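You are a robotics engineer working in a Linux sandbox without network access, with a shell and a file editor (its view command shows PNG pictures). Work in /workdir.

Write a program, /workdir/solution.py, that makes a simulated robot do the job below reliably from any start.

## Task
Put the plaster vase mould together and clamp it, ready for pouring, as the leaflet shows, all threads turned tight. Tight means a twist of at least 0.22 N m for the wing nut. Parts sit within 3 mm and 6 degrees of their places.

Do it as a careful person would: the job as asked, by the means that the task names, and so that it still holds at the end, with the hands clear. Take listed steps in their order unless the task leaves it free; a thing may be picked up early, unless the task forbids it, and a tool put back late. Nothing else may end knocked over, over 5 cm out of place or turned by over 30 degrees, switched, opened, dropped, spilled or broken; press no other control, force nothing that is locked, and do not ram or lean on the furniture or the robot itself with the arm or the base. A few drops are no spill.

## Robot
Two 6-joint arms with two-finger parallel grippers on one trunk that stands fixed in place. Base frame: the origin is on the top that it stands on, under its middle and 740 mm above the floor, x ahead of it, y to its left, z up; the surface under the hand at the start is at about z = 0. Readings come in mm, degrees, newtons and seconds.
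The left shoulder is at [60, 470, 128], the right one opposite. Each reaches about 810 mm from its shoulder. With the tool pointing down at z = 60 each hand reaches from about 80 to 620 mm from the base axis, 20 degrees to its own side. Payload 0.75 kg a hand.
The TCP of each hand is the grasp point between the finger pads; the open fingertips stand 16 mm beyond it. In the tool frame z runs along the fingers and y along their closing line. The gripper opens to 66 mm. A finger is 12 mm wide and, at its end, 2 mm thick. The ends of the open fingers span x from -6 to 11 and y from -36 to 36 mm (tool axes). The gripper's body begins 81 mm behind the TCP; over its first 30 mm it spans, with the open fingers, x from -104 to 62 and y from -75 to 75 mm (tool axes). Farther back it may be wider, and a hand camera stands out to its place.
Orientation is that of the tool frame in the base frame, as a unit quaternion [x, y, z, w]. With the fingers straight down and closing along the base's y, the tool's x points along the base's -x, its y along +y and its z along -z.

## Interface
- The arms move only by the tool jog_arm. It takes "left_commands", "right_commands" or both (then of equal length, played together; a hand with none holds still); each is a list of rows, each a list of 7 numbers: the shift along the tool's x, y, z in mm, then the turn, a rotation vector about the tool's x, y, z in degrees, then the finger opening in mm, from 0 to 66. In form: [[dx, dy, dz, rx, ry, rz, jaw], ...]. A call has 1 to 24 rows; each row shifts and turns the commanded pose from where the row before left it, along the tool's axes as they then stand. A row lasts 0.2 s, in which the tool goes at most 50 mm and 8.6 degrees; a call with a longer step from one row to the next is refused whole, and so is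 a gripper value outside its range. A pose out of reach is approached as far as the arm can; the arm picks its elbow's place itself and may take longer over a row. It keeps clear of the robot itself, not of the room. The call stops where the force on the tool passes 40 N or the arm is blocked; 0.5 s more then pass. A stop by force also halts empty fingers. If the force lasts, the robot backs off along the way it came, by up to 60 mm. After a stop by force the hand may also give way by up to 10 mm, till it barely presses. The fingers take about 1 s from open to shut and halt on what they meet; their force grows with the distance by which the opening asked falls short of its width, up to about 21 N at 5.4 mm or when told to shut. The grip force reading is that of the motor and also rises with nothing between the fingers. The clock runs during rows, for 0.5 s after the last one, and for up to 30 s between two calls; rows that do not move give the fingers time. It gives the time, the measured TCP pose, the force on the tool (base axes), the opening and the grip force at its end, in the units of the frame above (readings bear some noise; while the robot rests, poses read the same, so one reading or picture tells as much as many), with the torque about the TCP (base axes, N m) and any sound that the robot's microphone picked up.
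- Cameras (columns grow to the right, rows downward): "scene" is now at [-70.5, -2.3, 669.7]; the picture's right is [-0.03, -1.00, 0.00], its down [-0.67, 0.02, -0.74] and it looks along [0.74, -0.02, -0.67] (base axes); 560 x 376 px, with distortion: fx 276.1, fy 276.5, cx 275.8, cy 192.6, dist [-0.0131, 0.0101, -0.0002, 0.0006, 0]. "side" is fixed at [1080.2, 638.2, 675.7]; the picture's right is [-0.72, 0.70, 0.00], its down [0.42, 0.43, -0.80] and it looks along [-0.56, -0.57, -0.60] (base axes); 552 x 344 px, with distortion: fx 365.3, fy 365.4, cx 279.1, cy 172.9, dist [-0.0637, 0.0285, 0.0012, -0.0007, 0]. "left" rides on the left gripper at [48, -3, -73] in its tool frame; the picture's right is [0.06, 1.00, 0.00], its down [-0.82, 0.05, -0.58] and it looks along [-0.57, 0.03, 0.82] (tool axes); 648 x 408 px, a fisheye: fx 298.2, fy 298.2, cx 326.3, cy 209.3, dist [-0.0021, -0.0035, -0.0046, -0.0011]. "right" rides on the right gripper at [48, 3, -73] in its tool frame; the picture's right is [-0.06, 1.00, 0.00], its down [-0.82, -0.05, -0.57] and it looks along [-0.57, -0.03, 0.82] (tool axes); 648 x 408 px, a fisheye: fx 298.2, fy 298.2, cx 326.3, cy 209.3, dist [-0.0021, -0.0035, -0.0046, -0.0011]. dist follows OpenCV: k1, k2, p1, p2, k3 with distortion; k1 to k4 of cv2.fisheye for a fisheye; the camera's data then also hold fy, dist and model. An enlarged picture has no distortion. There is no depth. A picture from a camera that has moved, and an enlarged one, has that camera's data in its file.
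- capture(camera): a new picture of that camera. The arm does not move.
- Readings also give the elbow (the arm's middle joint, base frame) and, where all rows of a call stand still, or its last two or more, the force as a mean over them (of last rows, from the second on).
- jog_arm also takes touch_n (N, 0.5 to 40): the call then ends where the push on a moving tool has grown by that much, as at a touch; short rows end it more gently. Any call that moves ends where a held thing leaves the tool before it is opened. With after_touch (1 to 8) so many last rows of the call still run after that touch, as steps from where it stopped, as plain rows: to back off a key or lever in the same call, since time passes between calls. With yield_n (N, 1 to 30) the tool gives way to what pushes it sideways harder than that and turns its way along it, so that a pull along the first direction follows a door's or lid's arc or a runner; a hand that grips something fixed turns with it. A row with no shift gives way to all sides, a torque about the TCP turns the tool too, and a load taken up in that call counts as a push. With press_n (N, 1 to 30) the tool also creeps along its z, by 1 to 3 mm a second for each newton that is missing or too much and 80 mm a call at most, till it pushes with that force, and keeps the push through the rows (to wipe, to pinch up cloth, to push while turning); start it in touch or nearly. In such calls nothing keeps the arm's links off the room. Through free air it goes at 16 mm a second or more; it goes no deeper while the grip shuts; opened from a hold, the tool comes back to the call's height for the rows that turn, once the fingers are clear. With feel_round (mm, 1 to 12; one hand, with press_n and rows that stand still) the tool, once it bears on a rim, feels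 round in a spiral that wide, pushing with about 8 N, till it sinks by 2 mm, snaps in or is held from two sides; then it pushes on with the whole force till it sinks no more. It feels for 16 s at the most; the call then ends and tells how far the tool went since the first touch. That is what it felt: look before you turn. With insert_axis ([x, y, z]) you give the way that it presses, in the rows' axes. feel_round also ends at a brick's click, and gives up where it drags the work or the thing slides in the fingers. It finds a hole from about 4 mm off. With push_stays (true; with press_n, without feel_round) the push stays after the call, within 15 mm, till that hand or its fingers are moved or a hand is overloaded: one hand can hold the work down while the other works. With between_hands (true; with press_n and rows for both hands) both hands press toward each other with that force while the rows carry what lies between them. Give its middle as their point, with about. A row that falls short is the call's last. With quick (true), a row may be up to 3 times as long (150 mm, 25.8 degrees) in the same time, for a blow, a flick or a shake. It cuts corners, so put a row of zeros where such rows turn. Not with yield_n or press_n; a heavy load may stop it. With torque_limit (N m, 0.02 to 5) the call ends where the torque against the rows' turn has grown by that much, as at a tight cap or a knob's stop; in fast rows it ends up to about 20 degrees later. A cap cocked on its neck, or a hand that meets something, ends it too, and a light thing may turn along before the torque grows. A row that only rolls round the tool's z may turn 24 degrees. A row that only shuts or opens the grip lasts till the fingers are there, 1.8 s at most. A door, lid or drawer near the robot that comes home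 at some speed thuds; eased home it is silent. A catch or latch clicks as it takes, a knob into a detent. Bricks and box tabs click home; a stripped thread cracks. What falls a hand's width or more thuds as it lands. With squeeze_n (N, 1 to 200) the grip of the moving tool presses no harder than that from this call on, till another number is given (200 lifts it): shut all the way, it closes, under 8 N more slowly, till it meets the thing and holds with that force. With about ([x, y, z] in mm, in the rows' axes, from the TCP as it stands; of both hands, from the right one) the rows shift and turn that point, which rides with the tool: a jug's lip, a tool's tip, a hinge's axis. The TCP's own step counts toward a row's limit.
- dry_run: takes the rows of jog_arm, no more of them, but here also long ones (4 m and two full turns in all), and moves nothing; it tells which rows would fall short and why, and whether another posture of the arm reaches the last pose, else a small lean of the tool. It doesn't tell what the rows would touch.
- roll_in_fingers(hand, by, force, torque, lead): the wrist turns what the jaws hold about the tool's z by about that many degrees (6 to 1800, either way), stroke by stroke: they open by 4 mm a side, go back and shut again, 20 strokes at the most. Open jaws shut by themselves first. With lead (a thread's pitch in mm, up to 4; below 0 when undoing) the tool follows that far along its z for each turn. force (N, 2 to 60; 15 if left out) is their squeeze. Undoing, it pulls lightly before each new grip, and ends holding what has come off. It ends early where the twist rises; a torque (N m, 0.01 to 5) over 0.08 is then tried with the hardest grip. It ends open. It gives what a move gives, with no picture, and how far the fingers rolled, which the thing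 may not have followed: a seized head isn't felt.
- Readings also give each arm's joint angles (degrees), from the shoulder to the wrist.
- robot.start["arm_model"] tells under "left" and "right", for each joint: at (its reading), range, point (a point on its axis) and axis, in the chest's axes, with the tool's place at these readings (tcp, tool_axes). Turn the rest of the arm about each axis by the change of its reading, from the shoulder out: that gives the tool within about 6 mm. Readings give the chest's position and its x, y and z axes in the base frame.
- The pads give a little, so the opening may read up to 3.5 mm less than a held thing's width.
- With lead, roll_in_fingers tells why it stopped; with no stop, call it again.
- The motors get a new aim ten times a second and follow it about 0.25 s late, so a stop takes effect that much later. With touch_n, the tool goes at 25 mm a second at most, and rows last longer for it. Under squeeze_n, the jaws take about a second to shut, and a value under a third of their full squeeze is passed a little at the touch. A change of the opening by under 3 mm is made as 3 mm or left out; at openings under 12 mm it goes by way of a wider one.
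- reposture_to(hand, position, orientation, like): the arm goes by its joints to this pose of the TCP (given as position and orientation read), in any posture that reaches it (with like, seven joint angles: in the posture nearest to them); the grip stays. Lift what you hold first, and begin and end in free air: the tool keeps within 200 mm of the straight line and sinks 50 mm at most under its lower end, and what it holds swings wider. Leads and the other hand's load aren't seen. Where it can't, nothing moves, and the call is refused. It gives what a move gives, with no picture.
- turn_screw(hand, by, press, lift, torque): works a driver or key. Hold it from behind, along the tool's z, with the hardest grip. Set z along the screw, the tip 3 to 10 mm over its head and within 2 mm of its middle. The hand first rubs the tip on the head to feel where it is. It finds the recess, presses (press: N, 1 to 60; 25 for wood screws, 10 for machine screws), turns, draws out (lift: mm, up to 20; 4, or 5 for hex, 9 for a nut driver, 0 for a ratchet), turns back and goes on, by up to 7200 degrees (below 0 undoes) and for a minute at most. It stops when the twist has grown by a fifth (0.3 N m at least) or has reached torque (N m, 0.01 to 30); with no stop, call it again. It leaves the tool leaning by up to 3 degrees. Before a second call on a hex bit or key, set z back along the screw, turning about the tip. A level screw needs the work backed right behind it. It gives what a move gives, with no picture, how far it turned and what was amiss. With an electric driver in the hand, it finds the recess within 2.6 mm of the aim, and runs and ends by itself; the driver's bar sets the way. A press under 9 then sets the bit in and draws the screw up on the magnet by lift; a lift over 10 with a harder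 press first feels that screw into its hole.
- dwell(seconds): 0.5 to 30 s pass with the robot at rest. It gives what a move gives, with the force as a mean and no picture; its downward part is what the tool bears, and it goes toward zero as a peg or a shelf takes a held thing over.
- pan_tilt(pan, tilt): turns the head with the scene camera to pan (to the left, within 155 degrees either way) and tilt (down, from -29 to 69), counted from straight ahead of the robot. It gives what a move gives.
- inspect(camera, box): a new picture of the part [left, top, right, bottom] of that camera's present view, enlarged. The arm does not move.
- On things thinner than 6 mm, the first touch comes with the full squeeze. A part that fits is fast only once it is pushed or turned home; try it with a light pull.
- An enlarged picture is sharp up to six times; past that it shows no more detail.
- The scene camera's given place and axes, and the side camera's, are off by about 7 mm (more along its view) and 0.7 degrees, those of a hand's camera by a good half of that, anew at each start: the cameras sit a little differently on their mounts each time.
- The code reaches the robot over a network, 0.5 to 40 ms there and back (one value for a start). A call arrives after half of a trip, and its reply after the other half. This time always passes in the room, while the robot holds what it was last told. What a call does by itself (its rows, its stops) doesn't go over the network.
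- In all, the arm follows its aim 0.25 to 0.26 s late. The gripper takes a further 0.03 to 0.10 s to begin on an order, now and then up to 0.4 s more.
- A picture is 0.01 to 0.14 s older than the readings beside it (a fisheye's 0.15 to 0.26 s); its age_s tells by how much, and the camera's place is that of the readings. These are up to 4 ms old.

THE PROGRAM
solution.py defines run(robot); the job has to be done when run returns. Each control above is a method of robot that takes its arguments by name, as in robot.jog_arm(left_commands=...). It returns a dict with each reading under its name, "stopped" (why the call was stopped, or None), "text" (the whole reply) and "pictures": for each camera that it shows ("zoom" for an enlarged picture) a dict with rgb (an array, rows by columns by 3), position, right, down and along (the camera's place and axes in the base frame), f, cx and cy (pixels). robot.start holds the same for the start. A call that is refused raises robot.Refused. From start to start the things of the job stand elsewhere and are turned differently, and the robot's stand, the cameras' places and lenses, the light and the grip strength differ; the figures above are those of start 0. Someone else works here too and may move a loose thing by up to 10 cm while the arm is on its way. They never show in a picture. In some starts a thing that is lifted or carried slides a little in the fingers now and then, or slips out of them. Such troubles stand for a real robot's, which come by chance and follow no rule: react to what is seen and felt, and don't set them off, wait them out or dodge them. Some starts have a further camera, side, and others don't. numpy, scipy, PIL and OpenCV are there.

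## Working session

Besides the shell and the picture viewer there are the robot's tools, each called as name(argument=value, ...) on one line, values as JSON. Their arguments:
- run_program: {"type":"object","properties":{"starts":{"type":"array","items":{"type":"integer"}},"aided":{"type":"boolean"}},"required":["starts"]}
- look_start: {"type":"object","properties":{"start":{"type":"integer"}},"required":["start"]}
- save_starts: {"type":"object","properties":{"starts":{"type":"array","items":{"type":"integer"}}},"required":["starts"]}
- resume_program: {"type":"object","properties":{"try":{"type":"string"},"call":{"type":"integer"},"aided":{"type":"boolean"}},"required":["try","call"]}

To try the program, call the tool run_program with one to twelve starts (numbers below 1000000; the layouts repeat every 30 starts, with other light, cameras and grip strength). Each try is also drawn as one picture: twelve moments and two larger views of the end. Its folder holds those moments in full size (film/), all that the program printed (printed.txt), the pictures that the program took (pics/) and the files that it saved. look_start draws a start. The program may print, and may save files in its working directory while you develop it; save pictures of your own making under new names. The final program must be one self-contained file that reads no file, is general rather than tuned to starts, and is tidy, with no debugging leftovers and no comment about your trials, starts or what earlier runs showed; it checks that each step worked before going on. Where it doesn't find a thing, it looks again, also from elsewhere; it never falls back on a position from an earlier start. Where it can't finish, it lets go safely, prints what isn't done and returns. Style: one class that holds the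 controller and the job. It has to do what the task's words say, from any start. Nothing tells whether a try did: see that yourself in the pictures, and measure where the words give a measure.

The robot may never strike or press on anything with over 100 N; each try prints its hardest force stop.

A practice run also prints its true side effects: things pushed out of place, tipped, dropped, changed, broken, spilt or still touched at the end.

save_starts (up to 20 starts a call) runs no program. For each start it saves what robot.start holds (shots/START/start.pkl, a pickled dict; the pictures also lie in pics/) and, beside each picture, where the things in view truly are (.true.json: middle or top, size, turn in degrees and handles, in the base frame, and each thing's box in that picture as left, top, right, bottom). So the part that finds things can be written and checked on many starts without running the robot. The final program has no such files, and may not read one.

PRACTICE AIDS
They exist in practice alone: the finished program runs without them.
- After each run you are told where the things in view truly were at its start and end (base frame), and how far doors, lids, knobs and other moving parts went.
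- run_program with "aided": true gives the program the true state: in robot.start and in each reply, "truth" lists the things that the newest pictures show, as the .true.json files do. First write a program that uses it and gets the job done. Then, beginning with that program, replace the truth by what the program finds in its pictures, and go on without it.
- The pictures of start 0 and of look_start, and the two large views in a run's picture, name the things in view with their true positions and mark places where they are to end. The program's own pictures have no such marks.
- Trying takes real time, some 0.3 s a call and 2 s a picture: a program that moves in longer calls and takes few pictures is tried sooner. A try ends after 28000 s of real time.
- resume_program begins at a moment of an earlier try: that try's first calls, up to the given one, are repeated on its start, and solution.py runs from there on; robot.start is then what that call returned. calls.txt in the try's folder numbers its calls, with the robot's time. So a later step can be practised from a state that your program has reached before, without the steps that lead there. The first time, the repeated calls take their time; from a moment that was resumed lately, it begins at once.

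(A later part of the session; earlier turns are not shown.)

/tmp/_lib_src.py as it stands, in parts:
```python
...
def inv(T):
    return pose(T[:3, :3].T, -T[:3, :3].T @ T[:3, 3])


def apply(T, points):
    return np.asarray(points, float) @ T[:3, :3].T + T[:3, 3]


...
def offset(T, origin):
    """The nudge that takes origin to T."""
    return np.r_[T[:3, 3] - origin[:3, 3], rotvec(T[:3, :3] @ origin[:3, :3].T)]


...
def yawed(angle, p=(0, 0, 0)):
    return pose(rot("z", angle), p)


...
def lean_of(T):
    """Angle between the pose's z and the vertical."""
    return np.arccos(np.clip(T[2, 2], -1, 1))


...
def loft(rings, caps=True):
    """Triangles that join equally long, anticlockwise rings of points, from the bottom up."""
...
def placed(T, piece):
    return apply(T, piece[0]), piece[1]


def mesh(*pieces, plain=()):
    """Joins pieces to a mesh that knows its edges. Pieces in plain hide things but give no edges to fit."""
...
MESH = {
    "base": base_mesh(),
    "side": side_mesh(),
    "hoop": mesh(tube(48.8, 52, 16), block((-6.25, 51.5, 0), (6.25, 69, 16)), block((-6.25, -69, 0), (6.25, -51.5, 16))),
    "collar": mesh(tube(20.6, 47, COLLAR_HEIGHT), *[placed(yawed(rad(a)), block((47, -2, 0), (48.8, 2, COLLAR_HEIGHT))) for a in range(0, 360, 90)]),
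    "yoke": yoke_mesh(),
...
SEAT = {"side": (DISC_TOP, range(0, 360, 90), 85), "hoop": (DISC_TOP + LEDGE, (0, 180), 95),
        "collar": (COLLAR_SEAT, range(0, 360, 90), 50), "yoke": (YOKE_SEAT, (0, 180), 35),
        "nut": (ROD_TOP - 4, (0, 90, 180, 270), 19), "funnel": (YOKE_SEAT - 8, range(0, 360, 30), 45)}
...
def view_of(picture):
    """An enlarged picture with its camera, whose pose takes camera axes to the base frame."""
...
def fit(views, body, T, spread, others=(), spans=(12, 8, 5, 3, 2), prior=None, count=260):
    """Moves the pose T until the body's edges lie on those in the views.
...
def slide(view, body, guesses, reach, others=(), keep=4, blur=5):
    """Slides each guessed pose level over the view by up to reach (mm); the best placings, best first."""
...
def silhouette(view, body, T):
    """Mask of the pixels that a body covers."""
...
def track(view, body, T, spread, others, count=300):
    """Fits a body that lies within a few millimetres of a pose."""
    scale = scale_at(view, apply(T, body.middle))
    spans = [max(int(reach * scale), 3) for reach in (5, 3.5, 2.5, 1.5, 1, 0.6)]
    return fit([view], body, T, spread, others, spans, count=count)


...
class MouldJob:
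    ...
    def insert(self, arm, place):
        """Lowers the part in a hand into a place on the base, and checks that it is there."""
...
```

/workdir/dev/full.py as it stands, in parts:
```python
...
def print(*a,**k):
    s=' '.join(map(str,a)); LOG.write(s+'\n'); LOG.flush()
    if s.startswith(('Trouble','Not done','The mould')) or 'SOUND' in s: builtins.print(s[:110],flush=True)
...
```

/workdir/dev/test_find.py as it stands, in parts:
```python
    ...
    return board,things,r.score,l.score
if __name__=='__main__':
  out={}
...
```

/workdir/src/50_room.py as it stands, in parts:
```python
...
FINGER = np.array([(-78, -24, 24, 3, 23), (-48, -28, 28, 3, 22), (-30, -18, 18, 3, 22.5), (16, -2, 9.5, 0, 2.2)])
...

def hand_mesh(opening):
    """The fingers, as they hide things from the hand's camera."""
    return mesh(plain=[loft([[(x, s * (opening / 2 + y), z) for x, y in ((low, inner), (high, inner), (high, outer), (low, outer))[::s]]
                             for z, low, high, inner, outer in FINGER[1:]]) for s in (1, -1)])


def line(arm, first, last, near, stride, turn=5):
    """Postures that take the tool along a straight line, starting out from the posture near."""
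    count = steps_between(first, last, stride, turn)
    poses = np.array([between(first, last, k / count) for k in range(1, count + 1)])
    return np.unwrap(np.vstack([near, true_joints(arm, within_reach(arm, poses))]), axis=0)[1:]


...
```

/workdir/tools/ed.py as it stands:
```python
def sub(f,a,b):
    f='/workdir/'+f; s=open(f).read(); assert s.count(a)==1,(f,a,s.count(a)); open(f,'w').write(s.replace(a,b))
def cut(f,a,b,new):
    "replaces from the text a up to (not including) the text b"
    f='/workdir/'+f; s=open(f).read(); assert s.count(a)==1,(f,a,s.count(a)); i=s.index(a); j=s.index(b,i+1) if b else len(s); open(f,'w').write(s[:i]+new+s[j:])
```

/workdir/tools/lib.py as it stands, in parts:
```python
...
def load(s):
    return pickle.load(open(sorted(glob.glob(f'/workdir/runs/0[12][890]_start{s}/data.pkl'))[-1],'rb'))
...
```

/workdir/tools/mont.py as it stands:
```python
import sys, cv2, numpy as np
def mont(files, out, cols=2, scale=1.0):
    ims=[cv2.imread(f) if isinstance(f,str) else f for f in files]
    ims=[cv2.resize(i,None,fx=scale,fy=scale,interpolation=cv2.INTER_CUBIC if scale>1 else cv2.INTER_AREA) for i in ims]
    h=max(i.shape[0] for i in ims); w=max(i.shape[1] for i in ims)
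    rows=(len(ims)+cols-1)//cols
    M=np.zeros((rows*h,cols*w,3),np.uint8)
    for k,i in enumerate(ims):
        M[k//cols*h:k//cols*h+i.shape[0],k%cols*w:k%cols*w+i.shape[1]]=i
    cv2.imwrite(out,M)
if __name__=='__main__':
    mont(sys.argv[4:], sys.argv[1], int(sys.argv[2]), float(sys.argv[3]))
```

```bash
cd /workdir && cat > tools/tr.sh <<'EOF'
# context of each trouble
for r in "$@"; do echo "=== $r"; grep -v "roll q\|base score 0.[6-9]\|STOPPED\|CHECKP\|mould score 0.[6-9]" /workdir/runs/$r/log.txt | sed 's/  */ /g' | grep -B${B:-5} "^Trouble" | grep -v "^--" | cut -c1-125; done
EOF
sed -n '/tighten nut/,/CHECKPOINT 13/p' runs/041_start2/log.txt | grep -v "base score" | sed 's/  */ /g' | tail -22 | tr '\n' ';'; B=4 sh tools/tr.sh 041_start2 041_start6 | grep -v "no nut is\|nut None"
```

```text
 roll q -72 M 0.12 False; roll q -72 M 0.14 False; roll q -71 M 0.12 False; v96 nut score 0.86 share 0.90 moved [ -1.9 0.1 -2.3 -0.9 0.7 -22.7]; on rod, left 5.5; roll q -80 M 0.09 False; roll q -71 M 0.16 False; roll q -71 M 0.11 False; roll q -71 M 0.12 False; v97 nut score 0.86 share 0.90 moved [ -0.6 -0.4 -2.9 -1.2 0.3 -69.6]; on rod, left 2.6; settle 7 calls, left [0.2 1.1 5. ]; roll q -100 M 0.11 False; roll q -71 M 0.12 False; roll q -71 M 0.12 False; STOPPED stopped in row 21 (right hand): the torque grew by the amount asked; the commanded pose is now the measured one; roll q 103 M -0.11 True; roll q 105 M 0.31 False; roll q 109 M 0.66 False; v98 nut score 0.85 share 0.92 moved [ -0.9 -0. -0.5 -1. -0.1 -68.4]; on rod, left 2.0;CHECKPOINT 13 call 775;=== 041_start2
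[456] fit_part side
 plan side right cost 1.3 n1 lean 8/8 w26 at [35.2 -4.1 70.5] to [ 395.5 -148.4 40.2] 0.0s
 plan side right cost 1.3 n1 lean 8/8 w26 at [35.2 -4.1 70.5] to [ 395.5 -148.4 40.2] 0.0s
 v47 side score 0.36 share 0.68 moved [ 4.2 3.2 6.5 2.8 -0.8 -2.2]
Trouble: the side isn't where it was.
 plan hoop left cost 9.4 n2 lean 15/15 w12 at [ 0. 61.7 19.4] to [484.8 5.3 12. ] 0.4s
 plan hoop left cost 9.4 n2 lean 15/15 w12 at [ 0. 61.7 19.4] to [484.8 5.3 12. ] 0.4s
 v55 hoop score 0.90 share 0.92 moved [ 1.7 2.4 -0.2 0.1 0.1 0.6]
 closed 13.0 33.1
Trouble: the left arm was stopped: stopped in row 6 (left hand): the held thing left the tool; the commanded pose is now the 
 plan hoop left cost 9.4 n2 lean 15/15 w12 at [ 0. 67.5 17.9] to [484.8 5.3 12. ] 0.3s
 plan hoop left cost 9.4 n2 lean 15/15 w12 at [ 0. 67.5 17.9] to [484.8 5.3 12. ] 0.3s
 v57 hoop score 0.88 share 0.55 moved [-0.3 -0.8 -0.3 -0.1 0. 0.6]
 closed 0.0 25.9
Trouble: the fingers have not closed on the thing.
 v98 nut score 0.85 share 0.92 moved [ -0.9 -0. -0.5 -1. -0.1 -68.4]
 on rod, left 2.0
[1187] fit_part nut
[1187] fit_part nut
[1187] fit_part nut
=== 041_start6
 plan side right cost 3.5 n1 lean 38/38 w26 at [33.2 12.1 71. ] to [ 470. -143.9 40.2] 0.0s
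 plan side right cost 3.5 n1 lean 38/38 w26 at [33.2 12.1 71. ] to [ 470. -143.9 40.2] 0.0s
 v27 side score 0.75 share 0.80 moved [ 0.7 -1.3 -0.5 0.1 0.1 -0.6]
 closed 25.5 23.7
Trouble: the right arm was stopped: stopped in row 6 (right hand): the held thing left the tool; the commanded pose is now th
 settle 3 calls, left [-0.2 -0.8 0.4]
 v59 hoop score 0.73 share 0.14 moved [ 0. 0.1 0.3 1.2 0.5 -0.3]
 v59 base score 0.58 share 0.52 moved [0.7 0.8 0.7 0.1 0.1 0.1]
 misfit 1.06 [-0.6 -2.6 -1.6 -1.1 -1.5 -0.6]
Trouble: the hoop doesn't go into its seat.
 v78 collar score 0.73 share 0.61 moved [ 0. -0.1 -0.1 0. 0.1 -1. ]
 settle 3 calls, left [-0.6 0.4 -0.4]
 v79 collar score 0.81 share 0.59 moved [-0.1 -0. 0.2 -1.8 0.7 -0.3]
 misfit 2.63 [-0.9 3.3 5.3 0. -1.2 -0.8]
Trouble: the collar doesn't go into its seat.
 closed 11.4 23.8
 v100 nut score 0.53 share 0.39 moved [-0.5 0.6 0.1 -1.7 2.2 -0. ]
 v100 nut score 0.59 share 0.42 moved [-0.6 -0.4 1.9 -0. -1.2 2.4]
Trouble: the nut lies badly in the hand.
 v104 nut score 0.53 share 0.55 moved [ 0. -0.3 0.1 0.3 0.3 -0.1]
 plan nut right cost 13.5 n2 lean 52/48 w12 at [-18.4 10. 19.2] to [ 425.7 -387.5 12.1] 1.6s
 v105 nut score 0.83 share 0.90 moved [ -3.7 0.9 0.3 0.7 -17.3 0.4]
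 closed 0.0 18.7
Trouble: the fingers have not closed on the thing.
 v118 nut score 0.85 share 0.92 moved [ -0.3 0.3 -1.1 -0.5 -0.4 -67.1]
 on rod, left 1.8
[1480] fit_part nut
```

```bash
cd /workdir && B=3 sh tools/tr.sh 041_start13 041_start24 041_start1 041_start22 | grep -v "no nut is\|nut None\|fit_part" | cut -c1-112; for s in 2 6 13 24 1 22; do echo -n "$s: "; grep "misfit" runs/041_start$s/log.txt | awk '{printf "%s ",$2}'; echo; done
```

```text
=== 041_start13
 plan nut right cost 16.1 n2 lean 52/48 w12 at [18.4 10. 19.2] to [ 371.6 -390. 12.1] 2.3s
 v102 nut score 0.84 share 0.90 moved [ 4.9 -4. -0.3 15.2 8.2 0.6]
 closed 0.0 24.3
Trouble: the fingers have not closed on the thing.
 plan nut right cost 20.1 n2 lean 52/48 w12 at [18.4 10. 19.2] to [ 371.6 -390. 12.1] 2.2s
 v107 nut score 0.87 share 0.90 moved [ 4.6 -5.9 -0.4 15.4 7.3 -5.9]
 closed 0.0 25.6
Trouble: the fingers have not closed on the thing.
 v109 nut score 0.61 share 0.88 moved [-0.3 1.1 -0.6 -1.4 2.1 4.6]
 v110 nut score 0.61 share 0.89 moved [-0.4 1.1 -0.5 -1.4 2.1 4.8]
 v111 nut score 0.62 share 0.88 moved [-0.5 1.2 -0.6 -1.5 2.2 5. ]
=== 041_start24
 v44 hoop score 0.86 share 0.36 moved [ 0. 0. -0. 0.1 -0.1 0.2]
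 plan hoop right cost 1.1 n1 lean 15/15 w12 at [ 0. 67.5 17.9] to [ 393. -211.4 72.2] 0.0s
 v45 hoop score 0.08 share 0.61 moved [-14.1 14.6 -3.7 -0.4 -0.1 -0.2]
Trouble: the hoop isn't where it was.
 v86 nut score 0.80 share 0.93 moved [ -0.2 -0.4 -0.2 -0.6 0. -26.1]
 on rod, left 7.8
 v87 base score 0.51 share 0.05 moved [-3.3 -0.4 -0.2 0. 0. -0.5]
Trouble: the mould isn't where it was.
 plan nut left cost 18.9 n2 lean 39/59 w12 at [19.4 8.1 20.8] to [361.5 -29.2 12.1] 5.1s
 v93 nut score 0.75 share 0.95 moved [ -2.3 -3.4 1. 10.7 -12.7 -0.3]
 closed 0.0 26.2
Trouble: the fingers have not closed on the thing.
 v95 nut score 0.81 share 0.91 moved [ 10.6 -3. 2.2 10.5 -14.2 13.9]
 v96 nut score 0.78 share 0.90 moved [ -5.3 1.2 2.3 12.3 -12.5 -0.2]
 closed 0.0 22.8
Trouble: the fingers have not closed on the thing.
 plan nut right cost 15.2 n2 lean 53/48 w12 at [18.4 10. 19.2] to [ 367.9 -389.1 12.1] 1.5s
 v99 nut score 0.79 share 0.91 moved [-3.6 4.6 -1. 16. -6.7 0.7]
 closed 0.0 23.8
Trouble: the fingers have not closed on the thing.
 v109 nut score 0.50 share 0.85 moved [ 0.1 0.3 -2.2 1.6 1.5 4.6]
 v109 nut score 0.76 share 0.83 moved [ 0.4 0.4 -4.8 1.6 -0.1 2.2]
 v109 base score 0.28 share 0.16 moved [-2.3 0.8 -0.2 -0. -0. 0.4]
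Trouble: the mould isn't where it was.
=== 041_start1
 v51 hoop score 0.16 share 0.21 moved [-0.9 1. -0.2 1.2 1.2 0.3]
 v51 hoop score 0.86 share 0.04 moved [-0.2 -0.9 1. -1.6 0.3 -0.1]
 misfit 8.67 [ -0.9 3.2 -17.3 19.2 -0.2 0.1]
Trouble: the hoop doesn't go into its seat.
 plan nut left cost 17.9 n3 lean 47/48 w12 at [-18.4 10. 19.2] to [547.7 333.9 12.1] 3.1s
 v83 nut score 0.81 share 0.91 moved [ 4.1 0. 3.4 -19.1 -8.6 1.2]
 closed 0.0 23.3
Trouble: the fingers have not closed on the thing.
 closed 10.4 32.7
 v86 nut score 0.55 share 0.32 moved [ 1. -1.8 2.2 3.3 -3.9 3.1]
Trouble: the nut lies badly in the hand.
 v91 nut score 0.81 share 0.90 moved [ -5.9 -2.3 -1. 6.7 -16.3 2.9]
 settle 7 calls, left [1.7 1.8 5.2]
 closed 0.0 25.7
Trouble: the fingers have not closed on the thing.
 v94 nut score 0.63 share 0.75 moved [ 0.4 2.2 2.5 -3.5 -2.3 -5. ]
 v94 nut score 0.81 share 0.85 moved [ -0.2 1.9 2.8 -1.2 -14. -2.4]
Trouble: the nut lies badly in the hand.
 on rod, left 1.1
=== 041_start22
 settle 3 calls, left [ 0.7 0.2 -0.6]
 v67 hoop score 0.59 share 0.03 moved [ 0.1 0.2 0.2 -0.3 1. -0.8]
 misfit 4.34 [-0.4 -0.4 -8.7 9.2 0.8 -0.7]
Trouble: the hoop doesn't go into its seat.
 plan nut right cost 14.2 n2 lean 52/48 w12 at [-18.4 10. 19.2] to [ 368.2 -337.8 12.1] 1.2s
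 v111 nut score 0.80 share 0.89 moved [ -3.4 -0.4 0.4 0.6 -17.3 1.3]
 closed 0.0 25.4
Trouble: the fingers have not closed on the thing.
 v123 nut score 0.86 share 0.92 moved [ 0.2 0.6 -2.3 -0.5 0. -85.8]
 on rod, left 3.2
 settle 6 calls, left [-0.7 0.4 0.5]
Trouble: the right arm was stopped: stopped in row 3 (right hand): the held thing left the tool; the commanded p
2: 0.29 0.20 0.79 0.15 0.17 0.10 0.23 0.16 0.78 0.19 0.47 0.78 0.40 0.24 0.31 
6: 0.57 0.19 0.54 0.13 0.37 0.22 0.68 0.19 1.05 1.45 1.65 1.06 0.77 0.56 2.27 2.46 2.61 2.63 0.67 0.39 0.26 0.13 0.20 
13: 0.07 0.18 0.70 0.19 0.26 0.19 0.13 0.23 0.67 0.25 0.34 0.44 0.18 0.15 0.36 
24: 0.34 0.17 0.19 0.13 0.37 0.34 0.43 0.25 1.24 1.08 0.49 0.48 0.56 0.51 0.36 0.31 0.66 0.27 
1: 0.28 0.39 0.18 0.17 0.58 0.10 0.31 0.13 4.97 9.05 8.76 8.67 0.91 0.13 1.68 2.26 0.75 0.57 0.27 0.22 0.27 
22: 0.60 0.18 0.63 0.13 0.32 0.32 0.08 0.15 4.68 4.62 4.45 4.34 0.59 0.36 0.35 0.27 0.27 0.25 0.40 0.91 0.63 0.47 
```

```bash
cd /workdir && python3 tools/mont.py view/a.png 4 0.55 runs/041_start1/v051.jpg runs/041_start22/v067.jpg runs/041_start6/v059.jpg runs/041_start6/v079.jpg runs/041_start24/v087.jpg runs/041_start24/v109.jpg runs/041_start2/v057.jpg runs/041_start24/v045.jpg
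```

```text
(no output)
```

View /workdir/view/a.png

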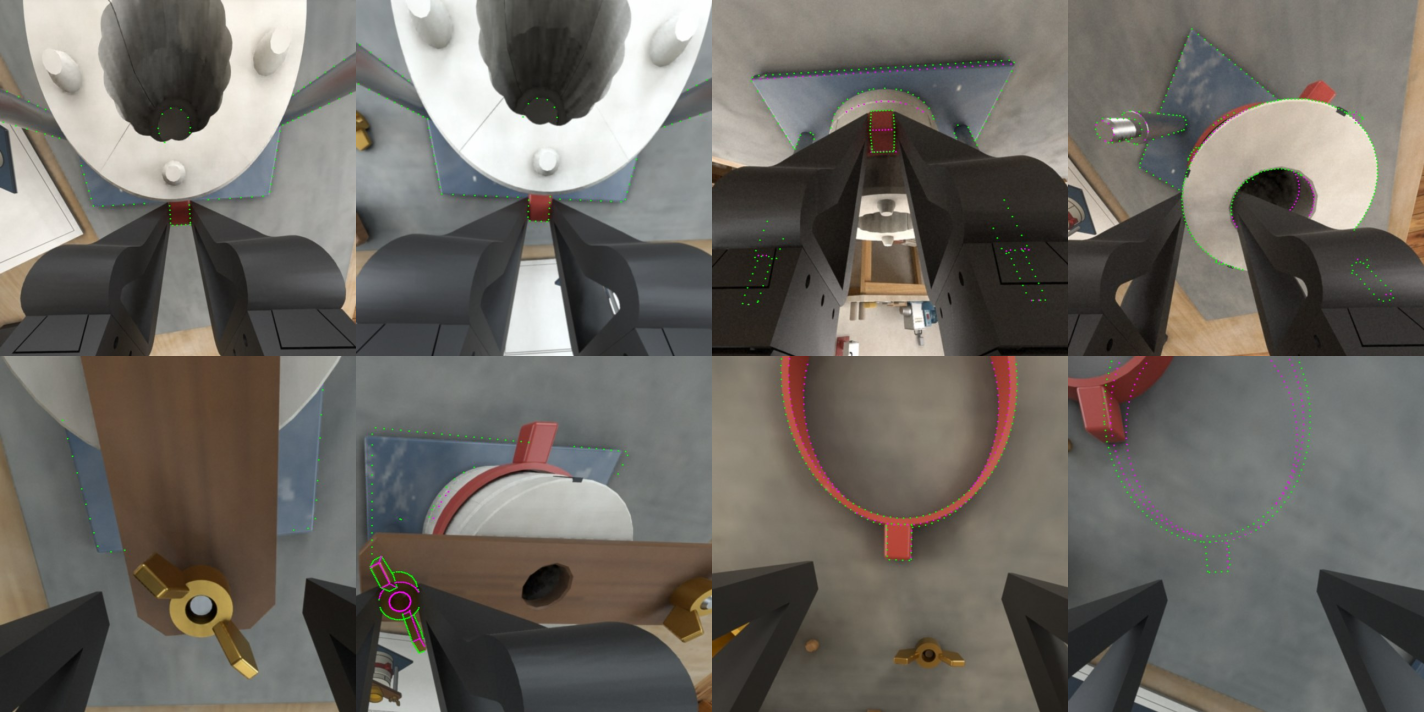

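```bash
cd /workdir && sed -n '/fit_part nut/,/^Trouble/p' runs/041_start24/log.txt | sed 's/  */ /g' | sed -n '1,/^Trouble/p' | tail -22 | cut -c1-110; echo; grep -A8 "closed 0.0" runs/041_start2/log.txt | sed 's/  */ /g' | cut -c1-110; grep " new " runs/041_start2/log.txt | cut -c1-200; grep "mould score" runs/041_start24/log.txt | sed 's/  */ /g' | cut -c1-80
```

```text
 v82 nut score 0.39 share 0.90 moved [-1.4 -0.3 -0.2 -0.3 -0.3 1.8]
 v82 nut score 0.45 share 0.89 moved [-0.7 0.2 -1.7 0.7 5. 0.8]
 v82 nut score 0.58 share 0.89 moved [ 2.1 -0.2 2.3 -0. -6.7 1.6]
 plan nut right cost 0.9 n1 lean 1/11 w17 at [-1.1 0.1 16.3] to [ 402.5 -288.8 146.2] 0.0s
 v83 nut score 0.80 share 0.91 moved [-2. 0.2 1.1 0.9 10.9 -1.7]
 v83 base score 0.74 share 0.34 moved [ 0.4 -0.1 0.5 -0.1 0.1 -0.1]
 settle 3 calls, left [ 0.1 -0.4 0.6]
 v84 nut score 0.79 share 0.92 moved [-0.4 0.2 -0.3 1.2 0.8 2.5]
 v84 base score 0.69 share 0.25 moved [ 0.1 0.1 0.4 -0.1 -0. -0. ]
 misfit 0.66 [ 0.2 0.8 -0.2 -1.1 -0.7 3. ]
 v85 nut score 0.86 share 0.91 moved [ 0.3 -0.1 0.1 -1.1 -1.3 0.6]
 v85 base score 0.93 share 0.09 moved [-2. -1.5 0.2 -0. -0. -1.5]
[939] tighten nut
 v86 base score 0.89 share 0.07 moved [-2.5 -1.1 -0.2 0. 0. -1.6]
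 v86 nut score 0.80 share 0.93 moved [ -0.2 -0.4 -0.2 -0.6 0. -26.1]
 on rod, left 7.8
 roll q -21 M 0.12 False
 roll q -71 M 0.14 False
 roll q -71 M 0.11 False
 roll q -71 M 0.03 False
 v87 base score 0.51 share 0.05 moved [-3.3 -0.4 -0.2 0. 0. -0.5]
Trouble: the mould isn't where it was.

 closed 0.0 25.9
Trouble: the fingers have not closed on the thing.
CHECKPOINT 9 call 399
 v58 mould score 0.75 share 0.65 moved [ 0.3 0.2 0. -0. -0. 0. ]
 v58 hoop score 0.14 share 0.92 moved [-8.2 4.2 0.3 2.1 1.4 -1.2]
 new ho(494,180,91/0)
[605] fit_part hoop
 plan hoop left cost 9.8 n2 lean 0/0 w3 at [50.3 3. 19. ] to [484.3 95.3 12. ] 0.4s
 plan hoop left cost 9.8 n2 lean 0/0 w3 at [50.3 3. 19. ] to [484.3 95.3 12. ] 0.4s
   new ba(418,-75,90/0) fu(403,208,-2/1) ho(522,126,90/0) yo(321,195,90/0) co(554,314,11/0) si(570,-161,-116/0) si(364,-377,15/0) si(558,-398,60/0) si(576,-475,81/0) nu(289,-22,19/89) nu(397,105,90/0)
   new ba(416,-61,95/0)
   new ba(396,-148,69/0)
   new ho(516,119,91/0)
   new ho(494,180,91/0)
 v17 mould score 0.77 share 0.87 moved [ 0.2 -0. 0.1 -0. -0. 0. ]
 v23 mould score 0.75 share 0.77 moved [ 0.2 0. 0. -0. 0. -0.1]
 v32 mould score 0.78 share 0.71 moved [ 0.3 0.1 0.1 -0. -0. -0.2]
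 v41 mould score 0.74 share 0.66 moved [ 0.3 0.1 0.1 -0. -0. -0.1]
 v46 mould score 0.73 share 0.66 moved [ 0.3 0.1 0.1 -0. -0. -0.1]
 v59 mould score 0.72 share 0.58 moved [ 0.7 0. 0. 0. 0. -0.2]
 v68 mould score 0.69 share 0.51 moved [ 0.7 -0. 0. 0. 0. -0.2]
 v77 mould score 0.74 share 0.48 moved [ 1. 0. 0. -0. 0. -0.]
 v88 mould score 0.72 share 0.48 moved [-1.3 -1.5 -0. 0. 0. -1.5]
 v92 mould score 0.71 share 0.48 moved [-0.2 -0.1 0. -0. 0. -0.2]
 v94 mould score 0.71 share 0.48 moved [-0.2 -0.1 0. -0. 0. -0.2]
 v97 mould score 0.71 share 0.48 moved [-0.2 -0.1 0. -0. 0. -0.2]
 v100 mould score 0.71 share 0.48 moved [-0.2 -0.1 0. -0. 0. -0.2]
```

```bash
cd /workdir && grep -n "v07[0-9]\|v7[0-9] \|plan collar" -A1 runs/041_start6/log.txt | grep -v "^--" | sed 's/  */ /g; s/^[0-9]*[-:]//' | sed -n 1,28p | cut -c1-110; cat > /tmp/occ.py <<'EOF'
import sys; sys.path.insert(0,'/workdir/tools')
from lib import *
ims=[]
for f in ('041_start1/v051','041_start6/v059','041_start6/v079','041_start24/v109','041_start24/v087','040_start7/v010'):
    d=pickle.load(open(f'runs/{f}.pkl','rb')); v=view_of(d['pic']); v.pose=d['pose']
    im=np.clip(v.rgb**.7*6,0,255).astype(np.uint8)[...,::-1].copy()
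    m=silhouette(v,hand_mesh(d['opening']),d['tool'])
    cv2.drawContours(im,cv2.findContours(m,cv2.RETR_LIST,cv2.CHAIN_APPROX_NONE)[0],-1,(0,255,0),1)
    ims.append(cv2.resize(im,(450,450)))
cv2.imwrite('view/a.png',np.vstack([np.hstack(ims[:3]),np.hstack(ims[3:])]))
EOF
python3 - <<'EOF'
import sys; sys.path.insert(0,'tools')
from ed import *
cut('src/50_room.py','def hand_mesh(opening):','def line(','''def hand_mesh(opening):
    """The fingers and their carriers, as they hide things from the hand's camera."""
    shapes = FINGER[1:], [(-70, -24, 24, 15, 52), (-40, -24, 24, 15, 50), (-29, -14, 14, 15, 46)]
    return mesh(plain=[loft([[(x, s * (opening / 2 + y), z) for x, y in ((low, inner), (high, inner), (high, outer), (low, outer))[::s]]
                             for z, low, high, inner, outer in shape]) for shape in shapes for s in (1, -1)])


''')
EOF
python3 /tmp/occ.py
```

```text
 plan collar left cost 5.1 n2 lean 0/0 w27 at [-19.4 27.6 20. ] to [367.4 15.7 12. ] 0.2s
 plan collar left cost 5.1 n2 lean 0/0 w27 at [-19.4 27.6 20. ] to [367.4 15.7 12. ] 0.2s
 v67 collar score 0.78 share 0.79 moved [ 6. -0.7 0.1 -0.4 -0.1 -0.4]
 plan collar left cost 5.1 n2 lean 0/0 w27 at [-19. 27.2 18. ] to [367.4 15.7 12. ] 0.3s
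[716] set_down left 
 plan collar right cost 0.1 n1 lean 0/0 w27 at [-27.6 -19.4 20. ] to [ 470. -143.9 110.2] 0.0s
 v70 collar score 0.78 share 0.82 moved [-0.3 -0.4 -0.9 0.3 -0.3 -3.6]
 closed 26.4 24.1
 v71 collar score 0.69 share 0.63 moved [ 0.3 -0.5 0.3 0.1 -0.3 -1.2]
 plan collar right cost 0.0 n1 lean 0/0 w27 at [-26.8 -19.5 19.8] to [ 470. -143.9 110.2] 0.0s
 v72 collar score 0.70 share 0.62 moved [ 0.1 0. -0.1 -0.1 -0. -0.7]
 v72 base score 0.72 share 0.30 moved [ 0.9 1.2 -0.6 -0. -0.1 -0.1]
 settle 3 calls, left [-0.2 0.5 -0.5]
 v73 collar score 0.66 share 0.61 moved [ 0.4 0.1 2.5 -1.6 -2.6 -0.2]
 v73 base score 0.67 share 0.34 moved [ 0.8 0.7 -0.1 -0. -0.1 -0.2]
 misfit 2.27 [-2.1 2.6 4.5 1.9 -2.8 0. ]
 v74 collar score 0.71 share 0.62 moved [ 0. -0.1 -0. -0.1 0.2 -0.3]
 v74 base score 0.69 share 0.28 moved [ 0.8 0.9 -0.4 0. -0.1 -0.2]
 settle 3 calls, left [0.5 0.4 0. ]
 v75 collar score 0.73 share 0.61 moved [ 0. 0.1 0.8 -1. -0.3 -0.9]
 v75 base score 0.65 share 0.34 moved [ 0.6 0.8 -0.1 -0. -0.1 -0.3]
 misfit 2.46 [-1.7 1.8 4.9 1.1 -1.2 -1.2]
 v76 collar score 0.70 share 0.62 moved [ 0. -0.1 -0.1 -0. 0. 0. ]
 v76 base score 0.67 share 0.28 moved [ 0.8 0.6 -0.3 -0.1 -0.1 -0.2]
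 settle 3 calls, left [-0.4 0.5 -0.1]
 v77 collar score 0.74 share 0.61 moved [-0. -0.1 0.5 -2.1 0.3 -0. ]
 v77 base score 0.59 share 0.34 moved [ 0.7 0.9 -0.3 -0.1 -0. -0.2]
 misfit 2.61 [-1.1 5.2 5.2 0. -1.2 0.2]
```

View /workdir/view/a.png

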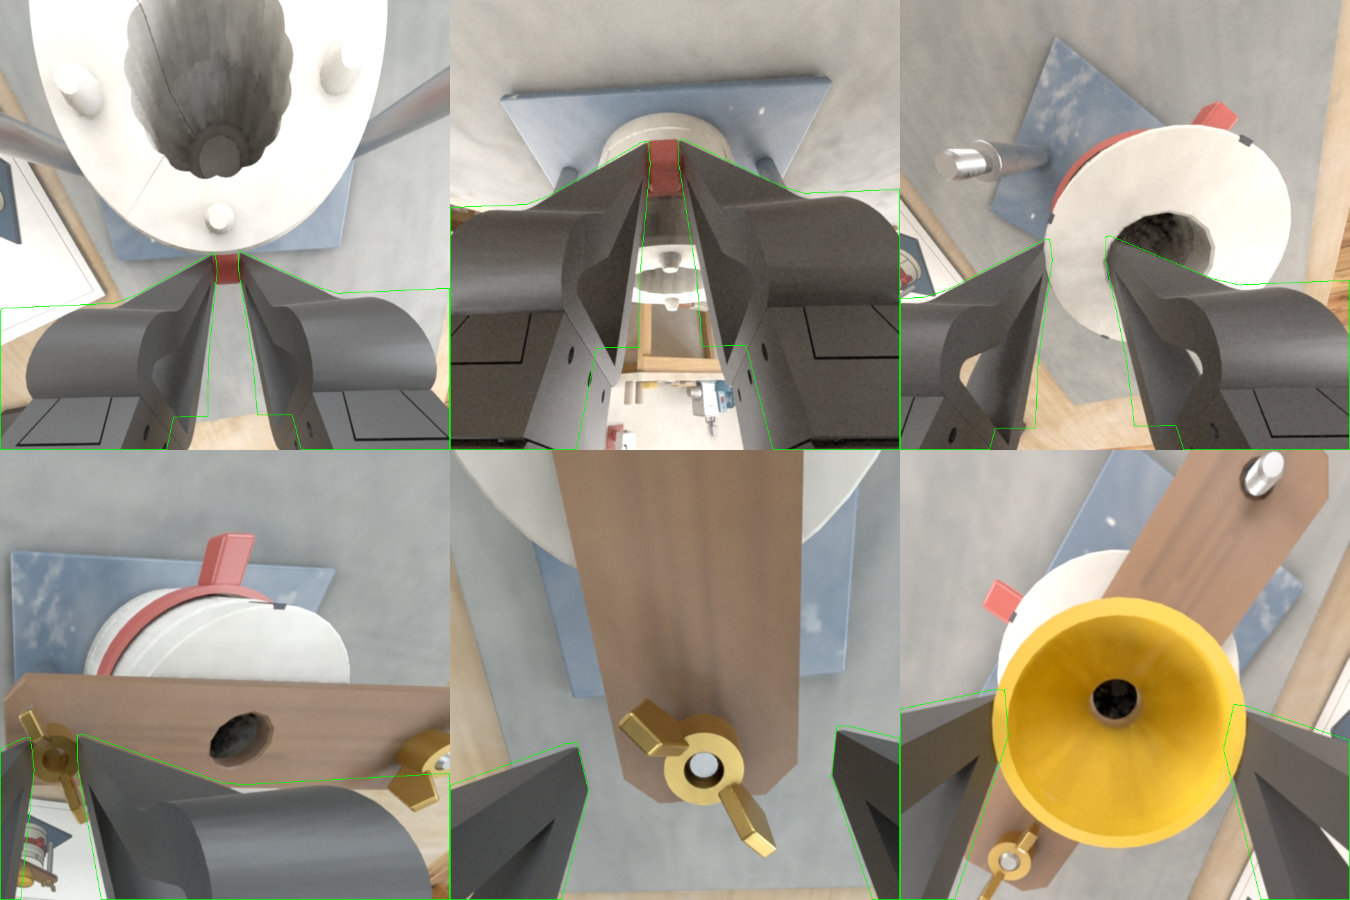

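```bash
cd /workdir && cat > /tmp/fm.py <<'EOF'
import sys,re,time; sys.path.insert(0,'/workdir/tools')
from lib import *
def setup(run,n):
    d=pickle.load(open(f'runs/{run}/v{n:03d}.pkl','rb')); v=view_of(d['pic']); v.pose=d['pose']; v.blockers=[(hand_mesh(d['opening']),d['tool'])]
    th=d['things']; B=[T for k,T in th if k=='base'][0]
    i=[k for k,T in th].index('base'); seated=[];loose=[]
    for k,T in th[i+1:]:
        L=inv(B)@T; (seated if k in SEAT and norm(L[:2,3])<(79 if k=='nut' else .01) and L[2,3]>20 and lean_of(T)<1e-4 else loose).append((k,T))
    whole=mesh(*[placed(inv(B)@T,(MESH[k].points,MESH[k].faces)) for k,T in [('base',B)]+[s for s in seated if s[0]!='nut']])
    nx=f'runs/{run}/v{n+1:03d}.pkl'
    if os.path.exists(nx): # pose of the held thing after its fit
        t2=pickle.load(open(nx,'rb'))['things']
        if len(t2)==len(th): loose=[(k,T) for (k,T),(k0,T0) in zip(t2[i+1:],th[i+1:]) if not any(T0 is s[1] for s in seated)]
    return v,B,whole,[(MESH[k],T) for k,T in seated],[(MESH[k],T) for k,T in loose]
def A(v,B,whole,seated,loose):
    spread=(3,3,2,.008,.008,.02)
    f=track(v,MESH['base'],B,spread,seated+loose,600); return fit([v],whole,f.pose,spread,loose,(8,5,3),B,600)
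def Bm(v,B,whole,seated,loose):
    spread=(4,4,3,.02,.02,.03)
    starts=[track(v,MESH['base'],B,spread,seated+loose,600).pose,B,*slide(v,whole,[B@yawed(rad(a)) for a in (-2,0,2)],9,loose,2)]
    fits=[fit([v],whole,T,spread,loose,(16,11,8,5,3),B,600) for T in starts]
    return max(fits,key=lambda f:f.score),[round(f.score,2) for f in fits]
if __name__=='__main__':
  for run in sys.argv[1:]:
    ns=sorted({int(m) for m in re.findall(r'v(\d+) base score',open(f'runs/{run}/log.txt').read())})
    ns=[n for n in ns if n>18]; big=0; ds=[]
    for n in ns:
        S=setup(run,n); a=A(*S); t=time.time(); b,sc=Bm(*S); t=time.time()-t
        d=apply(b.pose,(0,0,110))-apply(a.pose,(0,0,110)); ds.append(norm(d))
        if norm(d)>1.2: print(run,n,'A %.2f B %.2f'%(a.score,b.score),sc,'diff',d.round(1),'B moved',(apply(b.pose,(0,0,110))-apply(S[1],(0,0,110))).round(1),np.degrees(offset(b.pose,S[1])[3:]).round(1),'%.1fs'%t)
    print(run,len(ns),'median diff %.2f'%np.median(ds))
EOF
export OMP_NUM_THREADS=1; (python3 /tmp/fm.py 041_start6 041_start1 > /tmp/o1 2>&1 &  python3 /tmp/fm.py 041_start24 041_start13 > /tmp/o2 2>&1; wait); cat /tmp/o1 /tmp/o2 | sed 's/np.float64//g; s/  */ /g; s/041_start//'
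```

```text
6 72 A 0.58 B 0.59 [(0.58), (0.58), (0.58), (0.59)] diff [1.2 0.9 0. ] B moved [ 1.6 1.8 -0.6] [-0.1 0. 0.6] 0.3s
6 42 median diff 0.13
1 67 A 0.57 B 0.67 [(0.67), (0.6), (0.65), (0.64)] diff [0.8 1.3 0.6] B moved [1.4 2.1 1.2] [-0.6 0.4 0.4] 0.3s
1 37 median diff 0.12
24 108 A 0.53 B 0.75 [(0.6), (0.75), (0.6), (0.6)] diff [ 0.6 -1.2 0.5] B moved [-2.5 -0. 0.9] [0.7 0.4 1.4] 0.3s
24 109 A 0.24 B 0.62 [(0.62), (0.35), (0.62), (0.6)] diff [-1.6 3.6 -0.7] B moved [-4. 5. -1.1] [-0.2 0.3 2. ] 0.3s
24 33 median diff 0.19
13 25 median diff 0.22
```

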